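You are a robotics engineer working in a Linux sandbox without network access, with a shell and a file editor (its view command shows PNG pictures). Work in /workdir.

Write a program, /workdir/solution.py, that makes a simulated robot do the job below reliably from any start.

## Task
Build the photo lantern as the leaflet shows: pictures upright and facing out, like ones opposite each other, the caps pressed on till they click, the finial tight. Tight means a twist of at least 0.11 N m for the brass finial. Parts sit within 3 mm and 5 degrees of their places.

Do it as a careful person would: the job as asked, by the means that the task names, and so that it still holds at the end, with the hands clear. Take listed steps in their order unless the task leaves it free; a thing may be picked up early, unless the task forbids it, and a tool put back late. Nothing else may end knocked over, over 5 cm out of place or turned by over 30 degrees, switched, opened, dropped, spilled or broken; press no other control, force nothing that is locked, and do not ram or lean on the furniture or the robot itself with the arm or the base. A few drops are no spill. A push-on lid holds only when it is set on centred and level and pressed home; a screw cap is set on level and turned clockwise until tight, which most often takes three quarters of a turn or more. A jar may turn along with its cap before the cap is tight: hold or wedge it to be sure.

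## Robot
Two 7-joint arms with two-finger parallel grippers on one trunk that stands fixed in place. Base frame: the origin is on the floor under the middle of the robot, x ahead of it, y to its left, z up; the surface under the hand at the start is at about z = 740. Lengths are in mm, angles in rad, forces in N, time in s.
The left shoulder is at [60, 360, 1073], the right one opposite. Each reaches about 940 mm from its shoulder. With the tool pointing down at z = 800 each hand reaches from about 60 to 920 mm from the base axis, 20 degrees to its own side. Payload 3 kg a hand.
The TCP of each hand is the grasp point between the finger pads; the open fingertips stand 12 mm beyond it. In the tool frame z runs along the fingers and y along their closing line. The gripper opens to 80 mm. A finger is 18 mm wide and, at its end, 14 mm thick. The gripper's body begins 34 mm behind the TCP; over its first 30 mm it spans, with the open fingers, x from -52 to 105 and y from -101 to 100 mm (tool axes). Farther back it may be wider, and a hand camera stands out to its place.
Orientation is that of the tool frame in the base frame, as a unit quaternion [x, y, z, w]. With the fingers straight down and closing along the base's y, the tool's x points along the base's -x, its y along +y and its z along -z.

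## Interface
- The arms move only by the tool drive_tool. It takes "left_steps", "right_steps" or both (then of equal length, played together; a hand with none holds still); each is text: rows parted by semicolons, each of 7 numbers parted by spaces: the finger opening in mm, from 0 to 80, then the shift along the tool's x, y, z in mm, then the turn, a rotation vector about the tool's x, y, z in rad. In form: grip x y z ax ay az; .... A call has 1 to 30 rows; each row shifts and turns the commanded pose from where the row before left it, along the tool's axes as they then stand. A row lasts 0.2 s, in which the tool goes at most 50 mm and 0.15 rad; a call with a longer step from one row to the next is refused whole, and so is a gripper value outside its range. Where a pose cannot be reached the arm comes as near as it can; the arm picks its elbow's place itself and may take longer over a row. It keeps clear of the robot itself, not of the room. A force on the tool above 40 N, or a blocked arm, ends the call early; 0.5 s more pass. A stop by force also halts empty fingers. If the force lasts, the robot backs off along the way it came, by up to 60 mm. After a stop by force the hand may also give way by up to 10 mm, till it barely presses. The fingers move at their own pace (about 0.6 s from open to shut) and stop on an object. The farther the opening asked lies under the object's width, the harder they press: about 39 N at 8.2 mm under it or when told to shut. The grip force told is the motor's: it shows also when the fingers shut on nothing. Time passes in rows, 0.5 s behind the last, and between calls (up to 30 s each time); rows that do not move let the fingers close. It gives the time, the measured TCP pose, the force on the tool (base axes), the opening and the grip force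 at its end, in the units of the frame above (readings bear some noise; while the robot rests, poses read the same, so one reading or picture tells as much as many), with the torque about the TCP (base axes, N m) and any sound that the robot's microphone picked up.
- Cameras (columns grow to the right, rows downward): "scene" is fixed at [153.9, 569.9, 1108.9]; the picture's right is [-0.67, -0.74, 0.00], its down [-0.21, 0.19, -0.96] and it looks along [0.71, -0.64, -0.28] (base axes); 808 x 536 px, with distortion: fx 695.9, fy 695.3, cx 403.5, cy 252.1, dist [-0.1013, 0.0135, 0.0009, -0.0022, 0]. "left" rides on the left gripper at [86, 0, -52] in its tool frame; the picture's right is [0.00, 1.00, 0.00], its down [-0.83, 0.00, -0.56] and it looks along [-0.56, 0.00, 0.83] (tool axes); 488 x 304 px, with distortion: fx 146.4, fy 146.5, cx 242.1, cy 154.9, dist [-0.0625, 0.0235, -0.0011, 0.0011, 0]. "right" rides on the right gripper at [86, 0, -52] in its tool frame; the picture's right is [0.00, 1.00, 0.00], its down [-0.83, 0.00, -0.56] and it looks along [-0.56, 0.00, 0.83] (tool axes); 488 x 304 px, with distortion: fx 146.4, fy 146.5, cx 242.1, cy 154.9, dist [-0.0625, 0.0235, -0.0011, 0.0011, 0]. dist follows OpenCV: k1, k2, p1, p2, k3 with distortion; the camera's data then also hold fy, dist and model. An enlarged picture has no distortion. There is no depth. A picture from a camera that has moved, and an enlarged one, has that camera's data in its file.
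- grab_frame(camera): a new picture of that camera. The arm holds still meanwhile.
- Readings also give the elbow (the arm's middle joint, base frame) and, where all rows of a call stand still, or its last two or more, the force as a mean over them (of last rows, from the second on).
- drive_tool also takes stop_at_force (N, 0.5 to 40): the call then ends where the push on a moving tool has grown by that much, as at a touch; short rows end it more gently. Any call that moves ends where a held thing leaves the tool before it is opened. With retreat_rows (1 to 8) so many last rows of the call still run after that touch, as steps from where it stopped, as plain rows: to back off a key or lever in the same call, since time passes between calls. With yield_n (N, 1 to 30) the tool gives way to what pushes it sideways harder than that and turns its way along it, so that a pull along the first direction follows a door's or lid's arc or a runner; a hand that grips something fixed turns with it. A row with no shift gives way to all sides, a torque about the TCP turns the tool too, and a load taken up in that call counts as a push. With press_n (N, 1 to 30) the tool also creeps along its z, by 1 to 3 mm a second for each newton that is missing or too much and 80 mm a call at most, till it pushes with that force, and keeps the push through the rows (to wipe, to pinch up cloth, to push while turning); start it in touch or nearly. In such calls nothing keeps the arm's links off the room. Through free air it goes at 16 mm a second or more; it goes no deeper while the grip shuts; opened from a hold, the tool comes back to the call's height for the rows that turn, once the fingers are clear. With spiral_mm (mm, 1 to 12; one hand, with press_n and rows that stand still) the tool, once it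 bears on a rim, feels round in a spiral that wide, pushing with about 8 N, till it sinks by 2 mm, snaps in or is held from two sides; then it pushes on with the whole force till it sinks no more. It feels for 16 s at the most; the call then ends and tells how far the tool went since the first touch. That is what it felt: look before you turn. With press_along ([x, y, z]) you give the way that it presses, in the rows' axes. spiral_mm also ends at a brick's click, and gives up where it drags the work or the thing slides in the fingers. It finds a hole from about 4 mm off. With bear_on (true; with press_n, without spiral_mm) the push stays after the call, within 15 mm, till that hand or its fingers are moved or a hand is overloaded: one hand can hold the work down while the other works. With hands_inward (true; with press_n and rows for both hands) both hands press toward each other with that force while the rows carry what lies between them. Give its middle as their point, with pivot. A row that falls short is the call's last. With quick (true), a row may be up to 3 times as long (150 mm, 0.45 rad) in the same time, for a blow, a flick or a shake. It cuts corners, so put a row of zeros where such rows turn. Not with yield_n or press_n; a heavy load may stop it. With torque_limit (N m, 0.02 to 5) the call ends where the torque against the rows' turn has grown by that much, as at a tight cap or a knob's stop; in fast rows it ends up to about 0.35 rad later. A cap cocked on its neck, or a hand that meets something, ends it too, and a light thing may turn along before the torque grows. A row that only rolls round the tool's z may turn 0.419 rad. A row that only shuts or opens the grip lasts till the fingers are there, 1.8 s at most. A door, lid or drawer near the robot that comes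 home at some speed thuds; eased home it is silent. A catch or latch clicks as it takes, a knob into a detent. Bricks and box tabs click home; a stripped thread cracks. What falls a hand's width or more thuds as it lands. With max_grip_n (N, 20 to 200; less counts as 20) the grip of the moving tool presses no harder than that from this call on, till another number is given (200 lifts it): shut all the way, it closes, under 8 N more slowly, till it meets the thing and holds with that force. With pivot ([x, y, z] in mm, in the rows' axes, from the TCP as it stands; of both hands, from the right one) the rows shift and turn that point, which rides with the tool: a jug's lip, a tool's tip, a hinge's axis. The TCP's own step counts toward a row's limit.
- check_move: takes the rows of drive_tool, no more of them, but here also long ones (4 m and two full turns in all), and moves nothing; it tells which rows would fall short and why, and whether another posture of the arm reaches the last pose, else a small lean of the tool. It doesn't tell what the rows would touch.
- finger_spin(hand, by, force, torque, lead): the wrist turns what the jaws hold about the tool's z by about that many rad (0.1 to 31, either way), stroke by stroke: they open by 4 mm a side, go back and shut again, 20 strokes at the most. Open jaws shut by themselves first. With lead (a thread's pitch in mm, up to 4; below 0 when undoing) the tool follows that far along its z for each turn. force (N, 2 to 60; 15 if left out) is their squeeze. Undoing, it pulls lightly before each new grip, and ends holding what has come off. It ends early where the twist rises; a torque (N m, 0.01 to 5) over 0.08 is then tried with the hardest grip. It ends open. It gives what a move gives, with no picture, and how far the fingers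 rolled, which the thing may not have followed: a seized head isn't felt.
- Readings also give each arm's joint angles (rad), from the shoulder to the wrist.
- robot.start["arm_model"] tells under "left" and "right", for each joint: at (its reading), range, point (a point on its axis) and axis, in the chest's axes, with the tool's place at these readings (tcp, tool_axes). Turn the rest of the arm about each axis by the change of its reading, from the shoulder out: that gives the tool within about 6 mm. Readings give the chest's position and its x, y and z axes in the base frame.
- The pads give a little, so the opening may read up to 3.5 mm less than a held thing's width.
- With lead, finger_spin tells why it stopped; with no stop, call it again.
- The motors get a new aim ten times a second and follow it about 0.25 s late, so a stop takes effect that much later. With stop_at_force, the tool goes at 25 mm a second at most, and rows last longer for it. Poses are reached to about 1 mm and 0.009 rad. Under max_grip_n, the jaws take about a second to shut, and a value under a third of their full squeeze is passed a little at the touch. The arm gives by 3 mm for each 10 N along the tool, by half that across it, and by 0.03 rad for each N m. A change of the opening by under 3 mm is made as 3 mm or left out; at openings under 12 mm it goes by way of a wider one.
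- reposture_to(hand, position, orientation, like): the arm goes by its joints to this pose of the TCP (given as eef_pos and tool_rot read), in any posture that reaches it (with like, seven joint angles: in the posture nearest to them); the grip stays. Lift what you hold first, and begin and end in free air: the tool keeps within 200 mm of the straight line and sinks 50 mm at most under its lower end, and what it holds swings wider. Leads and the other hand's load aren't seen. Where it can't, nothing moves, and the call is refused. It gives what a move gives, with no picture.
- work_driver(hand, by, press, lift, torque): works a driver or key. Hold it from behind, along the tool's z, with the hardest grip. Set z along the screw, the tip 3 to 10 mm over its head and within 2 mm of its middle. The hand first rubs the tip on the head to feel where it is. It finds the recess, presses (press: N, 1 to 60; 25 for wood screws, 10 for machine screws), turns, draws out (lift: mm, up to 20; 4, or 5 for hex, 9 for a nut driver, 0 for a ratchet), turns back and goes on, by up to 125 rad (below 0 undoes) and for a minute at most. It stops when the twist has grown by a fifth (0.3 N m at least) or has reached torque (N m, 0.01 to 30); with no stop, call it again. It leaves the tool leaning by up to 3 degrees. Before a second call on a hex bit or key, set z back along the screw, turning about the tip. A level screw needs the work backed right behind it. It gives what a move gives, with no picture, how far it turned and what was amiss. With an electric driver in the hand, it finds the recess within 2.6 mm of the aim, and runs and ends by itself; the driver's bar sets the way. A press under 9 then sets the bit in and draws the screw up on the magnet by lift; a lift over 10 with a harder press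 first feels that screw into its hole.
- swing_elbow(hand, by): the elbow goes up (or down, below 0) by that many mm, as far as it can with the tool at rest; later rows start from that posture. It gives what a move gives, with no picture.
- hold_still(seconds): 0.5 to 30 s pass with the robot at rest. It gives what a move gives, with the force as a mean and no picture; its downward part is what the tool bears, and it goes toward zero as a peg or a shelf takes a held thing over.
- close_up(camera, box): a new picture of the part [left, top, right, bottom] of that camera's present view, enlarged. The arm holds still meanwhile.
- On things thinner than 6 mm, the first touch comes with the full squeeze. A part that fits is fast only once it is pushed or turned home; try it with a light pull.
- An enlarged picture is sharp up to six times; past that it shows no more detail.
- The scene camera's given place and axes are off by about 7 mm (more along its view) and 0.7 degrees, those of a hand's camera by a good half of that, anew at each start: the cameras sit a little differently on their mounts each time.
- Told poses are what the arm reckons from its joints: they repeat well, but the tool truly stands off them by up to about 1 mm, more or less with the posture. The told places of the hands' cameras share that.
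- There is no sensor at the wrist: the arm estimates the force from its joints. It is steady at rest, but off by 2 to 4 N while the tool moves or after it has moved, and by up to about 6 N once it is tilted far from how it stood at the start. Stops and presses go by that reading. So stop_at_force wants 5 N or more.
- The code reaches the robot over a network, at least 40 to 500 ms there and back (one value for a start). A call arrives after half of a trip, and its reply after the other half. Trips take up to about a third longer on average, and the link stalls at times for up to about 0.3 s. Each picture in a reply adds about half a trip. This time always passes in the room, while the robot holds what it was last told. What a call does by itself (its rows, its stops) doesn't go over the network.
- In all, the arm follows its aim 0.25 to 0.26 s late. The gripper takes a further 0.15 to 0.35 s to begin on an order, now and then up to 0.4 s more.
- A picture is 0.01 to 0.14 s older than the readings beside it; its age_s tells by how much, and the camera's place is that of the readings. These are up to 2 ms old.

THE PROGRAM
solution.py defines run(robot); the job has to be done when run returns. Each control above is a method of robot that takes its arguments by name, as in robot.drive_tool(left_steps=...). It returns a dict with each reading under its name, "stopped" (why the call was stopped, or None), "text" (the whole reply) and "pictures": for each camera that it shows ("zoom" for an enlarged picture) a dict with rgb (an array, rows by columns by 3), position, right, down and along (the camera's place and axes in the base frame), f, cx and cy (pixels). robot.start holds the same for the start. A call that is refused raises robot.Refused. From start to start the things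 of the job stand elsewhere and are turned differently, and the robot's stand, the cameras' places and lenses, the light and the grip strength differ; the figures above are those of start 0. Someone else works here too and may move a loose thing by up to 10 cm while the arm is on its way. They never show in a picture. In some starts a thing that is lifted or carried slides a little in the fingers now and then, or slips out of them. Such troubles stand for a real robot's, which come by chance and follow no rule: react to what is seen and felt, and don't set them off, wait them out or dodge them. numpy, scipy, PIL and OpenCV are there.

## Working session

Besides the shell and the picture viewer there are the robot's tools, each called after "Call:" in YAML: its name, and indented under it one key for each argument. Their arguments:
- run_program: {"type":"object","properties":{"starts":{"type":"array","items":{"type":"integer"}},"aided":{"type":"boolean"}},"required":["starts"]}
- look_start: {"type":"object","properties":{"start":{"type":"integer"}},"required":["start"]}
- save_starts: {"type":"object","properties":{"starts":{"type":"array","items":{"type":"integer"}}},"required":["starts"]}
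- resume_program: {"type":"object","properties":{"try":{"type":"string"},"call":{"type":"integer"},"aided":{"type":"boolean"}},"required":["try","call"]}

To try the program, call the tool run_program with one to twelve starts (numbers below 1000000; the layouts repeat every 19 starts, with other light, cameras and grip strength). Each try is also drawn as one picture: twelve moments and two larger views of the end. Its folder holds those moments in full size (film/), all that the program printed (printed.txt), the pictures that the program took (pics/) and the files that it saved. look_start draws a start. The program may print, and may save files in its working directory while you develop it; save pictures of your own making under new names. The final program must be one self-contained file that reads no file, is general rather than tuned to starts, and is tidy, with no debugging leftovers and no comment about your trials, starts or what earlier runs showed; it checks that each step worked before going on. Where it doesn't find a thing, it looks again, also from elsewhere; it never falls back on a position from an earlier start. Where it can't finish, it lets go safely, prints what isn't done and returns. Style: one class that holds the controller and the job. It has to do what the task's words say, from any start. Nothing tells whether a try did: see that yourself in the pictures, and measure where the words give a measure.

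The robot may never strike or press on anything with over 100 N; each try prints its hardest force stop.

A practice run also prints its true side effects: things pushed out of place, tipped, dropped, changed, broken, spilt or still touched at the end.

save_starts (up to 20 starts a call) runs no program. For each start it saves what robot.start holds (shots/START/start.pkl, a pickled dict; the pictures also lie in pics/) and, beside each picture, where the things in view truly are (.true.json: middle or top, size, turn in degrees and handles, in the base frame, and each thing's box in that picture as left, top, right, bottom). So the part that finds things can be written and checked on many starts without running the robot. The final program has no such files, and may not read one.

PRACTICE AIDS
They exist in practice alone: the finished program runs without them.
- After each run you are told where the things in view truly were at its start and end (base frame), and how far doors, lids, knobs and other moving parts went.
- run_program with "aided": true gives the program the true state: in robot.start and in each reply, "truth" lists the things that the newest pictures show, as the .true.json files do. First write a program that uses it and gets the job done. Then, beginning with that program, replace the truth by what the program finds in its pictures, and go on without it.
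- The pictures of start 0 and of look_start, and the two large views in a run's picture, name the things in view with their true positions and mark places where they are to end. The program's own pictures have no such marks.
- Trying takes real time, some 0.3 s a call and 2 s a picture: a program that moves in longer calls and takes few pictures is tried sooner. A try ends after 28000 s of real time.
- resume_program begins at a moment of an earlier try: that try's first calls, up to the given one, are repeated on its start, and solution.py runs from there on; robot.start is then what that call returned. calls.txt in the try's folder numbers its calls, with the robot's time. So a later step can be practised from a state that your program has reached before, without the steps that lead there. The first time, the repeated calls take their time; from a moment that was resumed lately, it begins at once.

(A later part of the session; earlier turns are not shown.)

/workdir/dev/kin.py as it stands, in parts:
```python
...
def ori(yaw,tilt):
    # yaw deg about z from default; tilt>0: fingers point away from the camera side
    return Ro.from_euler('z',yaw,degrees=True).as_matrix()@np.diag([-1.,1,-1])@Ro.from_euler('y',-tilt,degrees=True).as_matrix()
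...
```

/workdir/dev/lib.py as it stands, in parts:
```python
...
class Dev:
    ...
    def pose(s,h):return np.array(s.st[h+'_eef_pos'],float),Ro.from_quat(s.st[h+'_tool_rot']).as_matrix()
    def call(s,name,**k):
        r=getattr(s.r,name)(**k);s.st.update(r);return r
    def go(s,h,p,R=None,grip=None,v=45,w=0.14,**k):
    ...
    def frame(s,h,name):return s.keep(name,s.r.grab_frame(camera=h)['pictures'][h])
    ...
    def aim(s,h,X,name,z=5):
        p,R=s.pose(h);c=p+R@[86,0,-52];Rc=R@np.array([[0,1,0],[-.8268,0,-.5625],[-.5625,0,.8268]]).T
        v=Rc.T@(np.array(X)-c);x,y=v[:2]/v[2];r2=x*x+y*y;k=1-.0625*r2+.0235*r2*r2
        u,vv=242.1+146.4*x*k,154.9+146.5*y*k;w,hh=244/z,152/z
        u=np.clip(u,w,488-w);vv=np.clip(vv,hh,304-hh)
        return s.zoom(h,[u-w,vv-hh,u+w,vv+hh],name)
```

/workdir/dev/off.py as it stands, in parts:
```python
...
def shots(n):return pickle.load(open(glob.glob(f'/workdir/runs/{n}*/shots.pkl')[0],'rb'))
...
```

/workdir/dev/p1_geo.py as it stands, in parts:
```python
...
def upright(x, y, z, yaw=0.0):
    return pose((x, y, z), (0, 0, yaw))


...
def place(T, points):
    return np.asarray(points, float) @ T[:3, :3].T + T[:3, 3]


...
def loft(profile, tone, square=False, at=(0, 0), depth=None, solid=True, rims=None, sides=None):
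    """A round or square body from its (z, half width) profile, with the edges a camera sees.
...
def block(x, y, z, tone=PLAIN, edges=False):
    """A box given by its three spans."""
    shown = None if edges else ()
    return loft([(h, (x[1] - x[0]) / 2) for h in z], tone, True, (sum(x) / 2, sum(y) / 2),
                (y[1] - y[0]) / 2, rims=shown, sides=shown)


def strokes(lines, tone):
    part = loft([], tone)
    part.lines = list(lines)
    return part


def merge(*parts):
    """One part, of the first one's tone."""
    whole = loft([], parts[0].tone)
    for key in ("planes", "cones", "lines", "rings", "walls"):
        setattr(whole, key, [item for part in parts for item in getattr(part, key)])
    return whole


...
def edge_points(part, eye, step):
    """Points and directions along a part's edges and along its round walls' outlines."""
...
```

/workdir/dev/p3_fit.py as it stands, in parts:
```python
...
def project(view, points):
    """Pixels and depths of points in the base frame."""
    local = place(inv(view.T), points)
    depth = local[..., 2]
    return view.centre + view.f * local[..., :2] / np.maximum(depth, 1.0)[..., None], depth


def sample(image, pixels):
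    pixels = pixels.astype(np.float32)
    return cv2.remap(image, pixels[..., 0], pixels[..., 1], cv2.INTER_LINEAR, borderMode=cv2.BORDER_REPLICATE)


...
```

```bash
cd /workdir; cat > dev/p2_shapes.py <<'EOF'
# ---------------------------------------------------------------- the kit and the hands (mm)

ROD = 45.0
CORNERS = [(ROD, ROD), (ROD, -ROD), (-ROD, ROD), (-ROD, -ROD)]
DECK, POCKET_FLOOR, ROD_TOP = 24.0, 20.0, 128.0
POST_TOP = POCKET_FLOOR + 92
FRAME_TOP = POST_TOP + 8

SHAPES = {
    "base": [merge(loft([(2, 64), (DECK, 64)], WARM, True, rims=[1]),
                   *[loft([(DECK, 9.75)], WARM, True, at) for at in CORNERS]),
             merge(loft([(DECK, 23.9), (31.3, 23.9)], DARK), loft([(31.3, 19.75)], DARK)),
             *[loft([(DECK, 2.5), (ROD_TOP - 1.5, 2.5), (ROD_TOP, 1.5)], PLAIN, at=at, rims=[2], sides=[0])
               for at in CORNERS]],
    "light": [loft([(0, 18.9), (21.8, 18.9), (22.5, 18.2)], PALE, rims=[0, 2], sides=[0]),
              loft([(22.5, 2), (28, 3.8), (39, 0.8)], PLAIN, rims=[], sides=[1])],
    "tube": [merge(loft([(0, 28), (70, 28)], PALE), loft([(70, 24.9)], PALE))],
    "post": [loft([(0, 8.2), (3, 9), (89, 9), (92, 8.2)], DARK, True, rims=[0, 3])],
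    "pane": [block((-1.2, 1.2), (-39.4, 39.4), (0, 86), edges=True)],
    "frame": [merge(*[block(x, y, (0, 8), WARM) for wide, bar in [((-58, 58), (33, 58)), ((-58, 58), (-58, -33))]
                      for x, y in ((wide, bar), (bar, wide))],
                    loft([(0, 58), (8, 58)], WARM, True, solid=False), loft([(8, 33), (0, 33)], WARM, True),
                    *[loft([(8, 3.05)], WARM, at=at) for at in CORNERS])],
    "cap": [loft([(0, 7.4), (12, 7.4), (15, 3.95)], WARM)],
    "roof": [merge(loft([(0, 30.5), (2, 32), (7, 32), (7, 36.5), (10.2, 36.5), (30, 11)], DARK, True,
                        rims=[0, 3, 4], sides=[3, 4]),
                   loft([(30, 10.8), (44.8, 10.8)], DARK, rims=[1])),
             loft([(44.8, 2.9), (52, 2.9)], PLAIN, rims=[])],
    "finial": [loft([(0, 12), (10, 12), (10, 9), (13.2, 5), (20.2, 7.2), (26.2, 3.5)], WARM,
                    rims=[0, 1, 5], sides=[0, 4])],
    "leaflet": [block((0, 2), (-210, 210), (0, 297), PALE, edges=True)],
}
SHAPES["dog"] = SHAPES["hills"] = SHAPES["pane"]
LEAFLET_LEAN = 0.45

CAMERA_MOUNT = pose((86, 0, -52))
CAMERA_MOUNT[:3, :3] = Rotation.from_matrix([[0, -0.8268, -0.5625], [1, 0, 0], [0, -0.5625, 0.8268]]).as_matrix()
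FINGER_TIP = 11.5


def hand_boxes(opening):
    """The hand in the tool frame as boxes of x, y and z spans; the first four are the fingers."""
    w = opening / 2
    fingers = [((-x, x), sorted((s * (w + near), s * (w + far))), z) for s in (1, -1)
               for x, near, far, z in ((9, 0, 14.5, (-6, FINGER_TIP)), (10.5, 7, 26, (-34, -6)))]
    return np.array(fingers + [((-21, 21), (-102, 102), (-60, -34)), ((-31, 31), (-102, 102), (-105, -60)),
                               ((-53, -25), (-30, 30), (-97, -52)), ((25, 80), (-6, 6), (-105, -66)),
                               ((72, 108), (-15, 15), (-90, -46)), ((-48, 48), (-48, 48), (-260, -105))], float)


def hand_shape(opening, own_view):
    """What of a hand can hide things from its own camera, or from another one."""
    return [block(*box) for box in hand_boxes(opening)[:4 if own_view else None]]


def finger_marks(opening):
    """The edges of the dark finger pads that a hand's camera sees."""
    parts = []
    for s in (1, -1):
        def line(a, b):
            return [(x, s * (opening / 2 + y), z) for x, y, z in (a, b)]
        parts.append(strokes([line((8.7, 9.65, -4.5), (8.7, 9.35, 8.8)),
                              line((7.7, 2.5, 10.8), (7.7, 6.5, 10.8)),
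                              line((-8.7, 1.5, -5.5), (-8.7, 7, -5.5)),
                              line((7.7, 8.4, -5.5), (-7.7, 8.4, -5.5))], PLAIN))
    return parts


def skin(shape):
    """Points all over a shape's surface, for clearance checks."""
    points = [edge_points(part, np.array([0.0, 0.0, 1e4]), 4.0)[0] for part in shape]
    for part in shape:
        for planes, (x, y, r, k) in zip(np.array(part.planes, float), part.cones):
            z0, z1 = -planes[0, 3], planes[1, 3]
            step = 4.0 if z1 - z0 < 150 else 12.0
            for z in np.linspace(z0, z1, 2 + int((z1 - z0) / step)):
                if r < 1e3:
                    layer = loft([(z, r + k * z)], PLAIN, at=(x, y))
                else:
                    layer = loft([(z, planes[2, 3] - x - planes[2, 2] * z)], PLAIN, True, (x, y),
                                 planes[4, 3] - y - planes[4, 2] * z)
                points.append(edge_points(layer, None, step + 2)[0])
    return np.vstack(points)


SKINS = {kind: skin(shape) for kind, shape in SHAPES.items()}


def box_distance(boxes, points):
    """Least distance from points to boxes; below zero inside one."""
    if not len(points):
        return math.inf
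    outside = np.abs(points[:, None] - boxes.mean(axis=2)) - np.ptp(boxes, axis=2) / 2
    return float((np.linalg.norm(np.maximum(outside, 0), axis=2) + np.minimum(outside.max(axis=2), 0)).min())


EOF
cat > dev/p4_find.py <<'EOF'
# ---------------------------------------------------------------- finding things by their colours

WORK_X, WORK_Y, CELL = (530.0, 1060.0), (-470.0, 470.0), 2.0
COLOURS = ("wood", "brass", "dark", "pale", "green", "sky", "pink")


def circle(r, z, n=8):
    return [(r * math.cos(a), r * math.sin(a), z) for a in np.arange(n) * 2 * math.pi / n]


def square(r, z, along=(-0.8, 0.0, 0.8)):
    return [p for a in along for p in ((r, a * r, z), (-r, a * r, z), (a * r, r, z), (a * r, -r, z))]


def sheet(ys, zs, lean=0.0):
    return [(z * math.sin(lean), y, z * math.cos(lean)) for y in ys for z in zs]


# For each kind: the height of its foot over the table, the turns to try, and where colours are (+) or are not (-).
LOOKS = {
    "base": (0, np.arange(-45, 45, 6), [("wood", 1, square(58, 24) + square(32, 24, [0])), ("dark", 0.5, circle(22, 28)),
                                       ("wood", -0.7, square(72, 24))]),
    "frame": (8, np.arange(-45, 45, 6), [("wood", 1, square(53, 8) + square(38, 8)), ("wood", -0.6, square(66, 8)),
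                                        ("wood", -0.8, square(20, 8))]),
    "roof": (0, np.arange(-45, 45, 6), [("dark", 1, square(31, 12) + square(18, 24)), ("dark", -0.9, square(44, 8))]),
    "post": (12, [0], [("dark", 1, [p for z in (8, 28, 48, 68, 88) for p in circle(4, z, 4)]),
                       ("dark", -0.5, [p for z in (16, 48, 80) for p in circle(20, z)]),
                       ("dark", -0.4, [(0, 0, 120), (0, 0, -20)])]),
    "cap": (0, [0], [("brass", 1, circle(3.5, 8)), ("brass", -0.8, circle(15, 8)), ("wood", -0.8, circle(18, 8))]),
    "finial": (0, [0], [("brass", 1, circle(9.5, 4) + circle(3, 20, 4)), ("wood", -0.8, circle(26, 8))]),
    "light": (0, [0], [("pale", 1, circle(15, 22) + circle(9, 22)), ("pale", -0.9, circle(30, 16))]),
    "tube": (0, [0], [("pale", 1, circle(26.5, 70, 16)), ("pale", -0.6, circle(35, 70, 16)), ("wood", -1, circle(18, 40)),
                      ("pale", -0.3, circle(19, 70))]),
    "hills": (8, np.arange(-42, 43, 7), [("sky", 0.5, sheet((-35, 0, 20, 35), (72, 82))),
                                        ("green", 0.5, sheet((-35, -12, 12, 35), (20, 32))),
                                        ("sky", -0.4, sheet((-45, 45), (64, 80)) + sheet((-20, 20), [94])),
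                                        ("green", -0.4, sheet((-45, 45), (20, 32)) + sheet((-20, 20), [8]))]),
    "dog": (8, np.arange(-42, 43, 7), [("pink", 0.7, sheet([-36], (64, 72, 82)) + sheet((-24, -12, 0, 36), [84])),
                                      ("dark", 0.3, sheet((-32, 34), (24, 40))), ("pale", 0.2, sheet((-8, 4), (20, 32))),
                                      ("pink", -0.5, sheet((-45, 45), (64, 80)) + sheet((-20, 20), [94]))]),
    "leaflet": (0, np.arange(-20, 21, 4), [("pale", 1, sheet(range(-200, 201, 25), (5, 12, 40), LEAFLET_LEAN)),
                                          ("pale", -1, sheet(range(-200, 201, 25), [-10], 1.5)),
                                          ("pale", -0.3, sheet((-225, 225), (12, 40), LEAFLET_LEAN))]),
}


def colour_plan(views, table):
    """Views from one place, laid on the table's plane and told apart by colour against the table's own."""
    origin, size = np.array([WORK_X[0] - 80, WORK_Y[0] - 180]), (650, 400)
    y, x = np.meshgrid(np.arange(size[0]) * CELL + origin[1], np.arange(size[1]) * CELL + origin[0])
    ground = np.stack([x, y, np.full_like(x, table)], axis=-1)
    total, weight = np.zeros(x.shape + (3,)), np.zeros(x.shape)
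    for view in views:
        pixels, depth = project(view, ground)
        inside = (depth > 20) & (pixels > 1).all(axis=2) & (pixels < view.size - 2).all(axis=2)
        total += (inside * view.f ** 2)[..., None] * sample(cv2.blur(view.rgb, (2, 2), anchor=(0, 0)), pixels + 0.5 - 1)
        weight += inside * view.f ** 2
    seen = weight > 0
    rgb = total / np.maximum(weight, 1)[..., None]
    top = seen & (x > 570) & (x < 920) & (np.abs(y) < 400)
    rgb = rgb / np.maximum(np.median(rgb[top if top.sum() > 500 else seen], axis=0), 1)
    r, g, b = np.moveaxis(rgb, 2, 0)
    light, whole = rgb.mean(axis=2), rgb.sum(axis=2) + 0.3
    warmth, greenness = (r - b) / whole, (g - (r + b) / 2) / whole

    def above(value, low, high):
        return np.clip((value - low) / (high - low), 0, 1)

    maps = dict(wood=above(warmth, 0.10, 0.18) * above(greenness, -0.06, -0.03) * above((r - g) / whole, 0.0, 0.03),
                brass=above((g - b) / whole, 0.11, 0.18) * above((r - g) / whole, 0.0, 0.03),
                dark=above(-light, -0.72, -0.55) * above(-np.abs(warmth), -0.2, -0.12),
                pale=above(light, 1.15, 1.4) * above(-np.abs(warmth), -0.16, -0.1),
                green=above(greenness, 0.05, 0.1) * above((g - r) / whole, 0.0, 0.04),
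                sky=above(-warmth, 0.03, 0.08) * above(light, 0.7, 0.9),
                pink=above((r - g) / whole, 0.04, 0.08) * above(-(g - b) / whole, -0.06, -0.03))
    return Record(views=views, eye=views[0].T[:3, 3], table=table, origin=origin, levels={},
                  maps={name: (maps[name] * seen).astype(np.float32) for name in COLOURS})


def propose(plan, kind, count):
    """The likeliest places of a kind of thing in a colour plan, as (score, pose)."""
    foot, turns, probes = LOOKS[kind]
    pad = 120
    nx, ny = (int((span[1] - span[0]) / CELL) for span in (WORK_X, WORK_Y))
    corner = np.array([WORK_X[0], WORK_Y[0]])

    def level(colour, z):
        if (colour, z) not in plan.levels:
            k = (plan.eye[2] - plan.table) / max(plan.eye[2] - plan.table - z, 20.0)
            shift = (plan.eye[:2] + k * (corner - pad * CELL - plan.eye[:2]) - plan.origin) / CELL
            plan.levels[colour, z] = cv2.warpAffine(plan.maps[colour], np.array([[k, 0, shift[1]], [0, k, shift[0]]]),
                                                    (ny + 2 * pad, nx + 2 * pad),
                                                    flags=cv2.INTER_LINEAR | cv2.WARP_INVERSE_MAP)
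        return plan.levels[colour, z]

    best, best_turn = np.full((nx, ny), -9.0, np.float32), np.zeros((nx, ny))
    for turn in np.array(turns) * DEG:
        score = np.zeros((nx, ny), np.float32)
        for colour, weight, points in probes:
            for x, y, z in place(upright(0, 0, foot, turn), points):
                i, j = pad + round(x / CELL), pad + round(y / CELL)
                score += weight / len(points) * level(colour, 2 * round(z / 2))[i:i + nx, j:j + ny]
        best_turn[score > best] = turn
        best = np.maximum(best, score)
    plan.levels.clear()
    best = cv2.GaussianBlur(best, (0, 0), 0.8)
    found = []
    for _ in range(count):
        i, j = np.unravel_index(best.argmax(), best.shape)
        if best[i, j] < 0.2:
            break
        found.append((float(best[i, j]), upright(*(corner + CELL * np.array([i, j])), plan.table + foot, best_turn[i, j])))
        cv2.circle(best, (int(j), int(i)), int(max(np.abs(SKINS[kind][:, :2]).max() * 0.8, 14) / CELL), -9.0, -1)
    return found


EOF
cat > /tmp/survey.py <<'EOF'
import sys; sys.path.insert(0,'/workdir/dev')
from lib import *
import json,glob
def run(robot):
    d=Dev(robot)
    d.keep=lambda name,pic:d.shots.__setitem__(name,dict(pic,state={k:v for k,v in d.st.items() if k not in('pictures','text')}))
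    b=[t for t in robot.start['truth'] if t['name']=='lantern base'][0];B=np.array(b['centre'])-[0,0,44];d.shots['truth']=robot.start['truth']
    d.go('right',[640,-190,1010],ori(0,5));d.go('left',[640,190,1010],ori(0,5));d.call('hold_still',seconds=.5)
    for h,s in(('right',-1),('left',1)):
        for i,(x,y) in enumerate([(x,y) for x in(640,850) for y in(-230,0,230)]):d.aim(h,[x,s*170+y,770],f'{h[0]}survey{i}',2 if x<700 else 2.6)
        p,R=d.pose(h)
        for g in(80,40):
            d.go(h,p,R,grip=g);d.call('hold_still',seconds=.5);p1,R1=d.pose(h)
            for k in(1,-1):d.aim(h,p1+R1@[0,k*(g/2+5),0],f'{h[0]}fing{g}_{k}',4)
        d.grip[h]=80
    for h,s in(('right',-1),('left',1)):
        if h=='right':d.go('left',[480,330,1250],ori(0,0))
        else:d.go('right',[480,-330,1150],ori(0,0))
        for t,(p,y,tl) in enumerate([([-40,s*30,170],0,0),([-30,s*70,175],-s*85,5),([-100,0,150],0,30),([-70,-s*20,170],s*50,10)]):
            d.go(h,B+p,ori(y,tl));d.call('hold_still',seconds=.5)
            d.aim(h,B+[0,0,30],f'{h[0]}base{t}',1.8);d.aim(h,B,f'{h[0]}base{t}_z',3)
        d.go(h,[640,s*190,1010],ori(0,5))
    d.go('left',[480,330,1250],ori(0,0));d.frame('scene','scene_w')
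    pickle.dump(d.shots,open('shots.pkl','wb'))
EOF
cp /tmp/survey.py solution.py
```

```text
(no output)
```

Call:
run_program:
  starts: [1,3,5,7,29,53]
  aided: true

```text
start 1: the program ran to its end; ended at 65 s after 69 calls; force stops 0; side effects: none; picture: runs/007_start1/film.png
truly, at the start (base frame, mm): lantern base middle [719.0, 31.0, 804.0], turned -91.0 degrees; battery tea light middle [605.0, 171.0, 760.0], turned -166.0 degrees; diffuser tube middle [651.0, 264.0, 775.0], turned -147.0 degrees; top frame middle [745.0, -329.0, 752.0], turned -99.0 degrees; lantern roof middle [724.0, -103.0, 766.0], turned -96.0 degrees; corner post middle [857.0, -4.0, 798.0], turned -80.0 degrees; dog picture pane middle [751.0, 344.0, 791.0], turned -88.0 degrees; corner post middle [866.0, -60.0, 798.0], turned -80.0 degrees; hills picture pane middle [755.0, 232.0, 791.0], turned -88.0 degrees; corner post middle [875.0, -115.0, 798.0], turned -80.0 degrees; dog picture pane middle [845.0, 236.0, 791.0], turned -88.0 degrees; corner post middle [884.0, -170.0, 798.0], turned -80.0 degrees; hills picture pane middle [841.0, 347.0, 791.0], turned -88.0 degrees; push cap middle [597.0, 77.0, 747.0], turned -161.0 degrees; push cap middle [597.0, 117.0, 747.0], turned 177.0 degrees; push cap middle [596.0, -10.0, 747.0], turned -177.0 degrees
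truly, at the end (base frame, mm): lantern base middle [719.0, 31.0, 804.0], turned -91.0 degrees; battery tea light middle [605.0, 171.0, 760.0], turned -166.0 degrees; diffuser tube middle [651.0, 264.0, 775.0], turned -147.0 degrees; top frame middle [745.0, -329.0, 752.0], turned -99.0 degrees; lantern roof middle [724.0, -103.0, 766.0], turned -96.0 degrees; corner post middle [857.0, -4.0, 798.0], turned -80.0 degrees; dog picture pane middle [751.0, 344.0, 791.0], turned -88.0 degrees; corner post middle [866.0, -60.0, 798.0], turned -80.0 degrees; hills picture pane middle [755.0, 232.0, 791.0], turned -88.0 degrees; corner post middle [875.0, -115.0, 798.0], turned -80.0 degrees; dog picture pane middle [845.0, 236.0, 791.0], turned -88.0 degrees; corner post middle [884.0, -170.0, 798.0], turned -80.0 degrees; hills picture pane middle [841.0, 347.0, 791.0], turned -88.0 degrees; push cap middle [597.0, 77.0, 747.0], turned -161.0 degrees; push cap middle [597.0, 117.0, 747.0], turned 177.0 degrees; push cap middle [596.0, -10.0, 747.0], turned -177.0 degrees

start 3: the program ran to its end; ended at 69 s after 69 calls; force stops 0; side effects: none; picture: runs/007_start3/film.png
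truly, at the start (base frame, mm): lantern base middle [714.0, 22.0, 804.0], turned -103.0 degrees; battery tea light middle [672.0, 150.0, 760.0], turned 176.0 degrees; diffuser tube middle [671.0, 234.0, 775.0], turned -173.0 degrees; top frame middle [689.0, -274.0, 752.0], turned -116.0 degrees; lantern roof middle [737.0, -119.0, 766.0], turned -86.0 degrees; corner post middle [906.0, -63.0, 798.0], turned -108.0 degrees; dog picture pane middle [766.0, 284.0, 791.0], turned -69.0 degrees; corner post middle [888.0, -117.0, 798.0], turned -108.0 degrees; hills picture pane middle [806.0, 179.0, 791.0], turned -69.0 degrees; corner post middle [871.0, -170.0, 798.0], turned -108.0 degrees; dog picture pane middle [890.0, 212.0, 791.0], turned -69.0 degrees; corner post middle [853.0, -223.0, 798.0], turned -108.0 degrees; hills picture pane middle [850.0, 316.0, 791.0], turned -69.0 degrees; push cap middle [601.0, 99.0, 747.0], turned 173.0 degrees; push cap middle [574.0, 38.0, 747.0], turned -175.0 degrees; push cap middle [599.0, -5.0, 747.0], turned 173.0 degrees
truly, at the end (base frame, mm): lantern base middle [714.0, 22.0, 804.0], turned -103.0 degrees; battery tea light middle [672.0, 150.0, 760.0], turned 176.0 degrees; diffuser tube middle [671.0, 234.0, 775.0], turned -173.0 degrees; top frame middle [689.0, -274.0, 752.0], turned -116.0 degrees; lantern roof middle [737.0, -119.0, 766.0], turned -86.0 degrees; corner post middle [906.0, -63.0, 798.0], turned -108.0 degrees; dog picture pane middle [766.0, 284.0, 791.0], turned -69.0 degrees; corner post middle [888.0, -117.0, 798.0], turned -108.0 degrees; hills picture pane middle [806.0, 179.0, 791.0], turned -69.0 degrees; corner post middle [871.0, -170.0, 798.0], turned -108.0 degrees; dog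 picture pane middle [890.0, 212.0, 791.0], turned -69.0 degrees; corner post middle [853.0, -223.0, 798.0], turned -108.0 degrees; hills picture pane middle [850.0, 316.0, 791.0], turned -69.0 degrees; push cap middle [601.0, 99.0, 747.0], turned 173.0 degrees; push cap middle [574.0, 38.0, 747.0], turned -175.0 degrees; push cap middle [599.0, -5.0, 747.0], turned 173.0 degrees

start 5: the program ran to its end; ended at 61 s after 69 calls; force stops 0; side effects: none; picture: runs/007_start5/film.png
truly, at the start (base frame, mm): lantern base middle [730.0, 14.0, 804.0], turned -66.0 degrees; battery tea light middle [624.0, 144.0, 760.0], turned -164.0 degrees; diffuser tube middle [658.0, 301.0, 775.0], turned -177.0 degrees; top frame middle [630.0, -258.0, 752.0], turned -86.0 degrees; lantern roof middle [768.0, -151.0, 766.0], turned -109.0 degrees; corner post middle [877.0, -114.0, 798.0], turned -91.0 degrees; dog picture pane middle [761.0, 324.0, 791.0], turned -97.0 degrees; corner post middle [876.0, -170.0, 798.0], turned -91.0 degrees; hills picture pane middle [748.0, 213.0, 791.0], turned -97.0 degrees; corner post middle [876.0, -226.0, 798.0], turned -91.0 degrees; dog picture pane middle [837.0, 202.0, 791.0], turned -97.0 degrees; corner post middle [875.0, -282.0, 798.0], turned -91.0 degrees; hills picture pane middle [851.0, 314.0, 791.0], turned -97.0 degrees; push cap middle [573.0, 28.0, 747.0], turned -179.0 degrees; push cap middle [582.0, 65.0, 747.0], turned -155.0 degrees; push cap middle [583.0, -8.0, 747.0], turned 160.0 degrees
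truly, at the end (base frame, mm): lantern base middle [807.0, 38.0, 804.0], turned -63.0 degrees; battery tea light middle [624.0, 144.0, 760.0], turned -164.0 degrees; diffuser tube middle [658.0, 301.0, 775.0], turned -177.0 degrees; top frame middle [630.0, -258.0, 752.0], turned -86.0 degrees; lantern roof middle [768.0, -151.0, 766.0], turned -109.0 degrees; corner post middle [877.0, -114.0, 798.0], turned -91.0 degrees; dog picture pane middle [761.0, 324.0, 791.0], turned -97.0 degrees; corner post middle [876.0, -170.0, 798.0], turned -91.0 degrees; hills picture pane middle [748.0, 213.0, 791.0], turned -97.0 degrees; corner post middle [876.0, -226.0, 798.0], turned -91.0 degrees; dog picture pane middle [837.0, 202.0, 791.0], turned -97.0 degrees; corner post middle [875.0, -282.0, 798.0], turned -91.0 degrees; hills picture pane middle [851.0, 314.0, 791.0], turned -97.0 degrees; push cap middle [573.0, 28.0, 747.0], turned -179.0 degrees; push cap middle [582.0, 65.0, 747.0], turned -155.0 degrees; push cap middle [583.0, -8.0, 747.0], turned 160.0 degrees

start 7: the program ran to its end; ended at 55 s after 69 calls; force stops 0; side effects: none; picture: runs/007_start7/film.png
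truly, at the start (base frame, mm): lantern base middle [757.0, 31.0, 804.0], turned -109.0 degrees; battery tea light middle [637.0, 172.0, 760.0], turned 172.0 degrees; diffuser tube middle [626.0, 250.0, 775.0], turned -159.0 degrees; top frame middle [676.0, -264.0, 752.0], turned -92.0 degrees; lantern roof middle [734.0, -139.0, 766.0], turned -59.0 degrees; corner post middle [843.0, -149.0, 798.0], turned -93.0 degrees; dog picture pane middle [749.0, 326.0, 791.0], turned -80.0 degrees; corner post middle [840.0, -205.0, 798.0], turned -93.0 degrees; hills picture pane middle [770.0, 216.0, 791.0], turned -80.0 degrees; corner post middle [838.0, -261.0, 798.0], turned -93.0 degrees; dog picture pane middle [858.0, 232.0, 791.0], turned -80.0 degrees; corner post middle [835.0, -317.0, 798.0], turned -93.0 degrees; hills picture pane middle [838.0, 343.0, 791.0], turned -80.0 degrees; push cap middle [643.0, 106.0, 747.0], turned -171.0 degrees; push cap middle [602.0, 57.0, 747.0], turned 172.0 degrees; push cap middle [624.0, -15.0, 747.0], turned -172.0 degrees
truly, at the end (base frame, mm): lantern base middle [757.0, 31.0, 804.0], turned -109.0 degrees; battery tea light middle [637.0, 172.0, 760.0], turned 172.0 degrees; diffuser tube middle [626.0, 250.0, 775.0], turned -159.0 degrees; top frame middle [676.0, -264.0, 752.0], turned -92.0 degrees; lantern roof middle [734.0, -139.0, 766.0], turned -59.0 degrees; corner post middle [843.0, -149.0, 798.0], turned -93.0 degrees; dog picture pane middle [749.0, 326.0, 791.0], turned -80.0 degrees; corner post middle [840.0, -205.0, 798.0], turned -93.0 degrees; hills picture pane middle [770.0, 216.0, 791.0], turned -80.0 degrees; corner post middle [838.0, -261.0, 798.0], turned -93.0 degrees; dog picture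 pane middle [858.0, 232.0, 791.0], turned -80.0 degrees; corner post middle [835.0, -317.0, 798.0], turned -93.0 degrees; hills picture pane middle [838.0, 343.0, 791.0], turned -80.0 degrees; push cap middle [643.0, 106.0, 747.0], turned -171.0 degrees; push cap middle [602.0, 57.0, 747.0], turned 172.0 degrees; push cap middle [624.0, -15.0, 747.0], turned -172.0 degrees

start 29: the program ran to its end; ended at 68 s after 69 calls; force stops 0; side effects: none; picture: runs/007_start29/film.png
truly, at the start (base frame, mm): lantern base middle [710.0, 24.0, 804.0], turned -75.0 degrees; battery tea light middle [631.0, 158.0, 760.0], turned 150.0 degrees; diffuser tube middle [647.0, 237.0, 775.0], turned 152.0 degrees; top frame middle [664.0, -265.0, 752.0], turned -72.0 degrees; lantern roof middle [707.0, -122.0, 766.0], turned -82.0 degrees; corner post middle [848.0, -137.0, 798.0], turned -97.0 degrees; dog picture pane middle [739.0, 309.0, 791.0], turned -90.0 degrees; corner post middle [841.0, -192.0, 798.0], turned -97.0 degrees; hills picture pane middle [740.0, 197.0, 791.0], turned -90.0 degrees; corner post middle [835.0, -248.0, 798.0], turned -97.0 degrees; dog picture pane middle [830.0, 198.0, 791.0], turned -90.0 degrees; corner post middle [828.0, -304.0, 798.0], turned -97.0 degrees; hills picture pane middle [829.0, 310.0, 791.0], turned -90.0 degrees; push cap middle [588.0, 96.0, 747.0], turned 179.0 degrees; push cap middle [596.0, 63.0, 747.0], turned 163.0 degrees; push cap middle [584.0, -5.0, 747.0], turned -158.0 degrees
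truly, at the end (base frame, mm): lantern base middle [710.0, 24.0, 804.0], turned -75.0 degrees; battery tea light middle [631.0, 158.0, 760.0], turned 150.0 degrees; diffuser tube middle [647.0, 237.0, 775.0], turned 152.0 degrees; top frame middle [664.0, -265.0, 752.0], turned -72.0 degrees; lantern roof middle [707.0, -122.0, 766.0], turned -82.0 degrees; corner post middle [848.0, -137.0, 798.0], turned -97.0 degrees; dog picture pane middle [739.0, 309.0, 791.0], turned -90.0 degrees; corner post middle [841.0, -192.0, 798.0], turned -97.0 degrees; hills picture pane middle [740.0, 197.0, 791.0], turned -90.0 degrees; corner post middle [835.0, -248.0, 798.0], turned -97.0 degrees; dog picture pane middle [830.0, 198.0, 791.0], turned -90.0 degrees; corner post middle [828.0, -304.0, 798.0], turned -97.0 degrees; hills picture pane middle [829.0, 310.0, 791.0], turned -90.0 degrees; push cap middle [588.0, 96.0, 747.0], turned 179.0 degrees; push cap middle [596.0, 63.0, 747.0], turned 163.0 degrees; push cap middle [584.0, -5.0, 747.0], turned -158.0 degrees

start 53: the program ran to its end; ended at 64 s after 69 calls; force stops 0; side effects: none; picture: runs/007_start53/film.png
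truly, at the start (base frame, mm): lantern base middle [766.0, 2.0, 804.0], turned -86.0 degrees; battery tea light middle [707.0, 171.0, 760.0], turned -144.0 degrees; diffuser tube middle [682.0, 283.0, 775.0], turned 175.0 degrees; top frame middle [676.0, -261.0, 752.0], turned -112.0 degrees; lantern roof middle [740.0, -128.0, 766.0], turned -90.0 degrees; corner post middle [859.0, -155.0, 798.0], turned -99.0 degrees; dog picture pane middle [810.0, 263.0, 791.0], turned -97.0 degrees; corner post middle [851.0, -210.0, 798.0], turned -99.0 degrees; hills picture pane middle [797.0, 151.0, 791.0], turned -97.0 degrees; corner post middle [842.0, -266.0, 798.0], turned -99.0 degrees; dog picture pane middle [886.0, 141.0, 791.0], turned -97.0 degrees; corner post middle [834.0, -321.0, 798.0], turned -99.0 degrees; hills picture pane middle [900.0, 252.0, 791.0], turned -97.0 degrees; push cap middle [701.0, 107.0, 747.0], turned 145.0 degrees; push cap middle [651.0, 82.0, 747.0], turned 164.0 degrees; push cap middle [656.0, -5.0, 747.0], turned 153.0 degrees
truly, at the end (base frame, mm): lantern base middle [766.0, 2.0, 804.0], turned -86.0 degrees; battery tea light middle [707.0, 171.0, 760.0], turned -144.0 degrees; diffuser tube middle [682.0, 283.0, 775.0], turned 175.0 degrees; top frame middle [676.0, -261.0, 752.0], turned -112.0 degrees; lantern roof middle [740.0, -128.0, 766.0], turned -90.0 degrees; corner post middle [859.0, -155.0, 798.0], turned -99.0 degrees; dog picture pane middle [810.0, 263.0, 791.0], turned -97.0 degrees; corner post middle [851.0, -210.0, 798.0], turned -99.0 degrees; hills picture pane middle [797.0, 151.0, 791.0], turned -97.0 degrees; corner post middle [842.0, -266.0, 798.0], turned -99.0 degrees; dog picture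 pane middle [886.0, 141.0, 791.0], turned -97.0 degrees; corner post middle [834.0, -321.0, 798.0], turned -99.0 degrees; hills picture pane middle [900.0, 252.0, 791.0], turned -97.0 degrees; push cap middle [701.0, 107.0, 747.0], turned 145.0 degrees; push cap middle [651.0, 82.0, 747.0], turned 164.0 degrees; push cap middle [656.0, -5.0, 747.0], turned 153.0 degrees
```

```bash
cd /workdir; ls; ls dev runs
```

```text
dev
pics
runs
shots
show_truth.py
solution.py
start0
dev:
__pycache__
kin.py
lib.py
mont.py
off.py
p1_geo.py
p2_shapes.py
p3_fit.py
p4_find.py

runs:
002_start0
003_start0
004_start0
005_start0
006_start0
007_start1
007_start29
007_start3
007_start5
007_start53
007_start7
```

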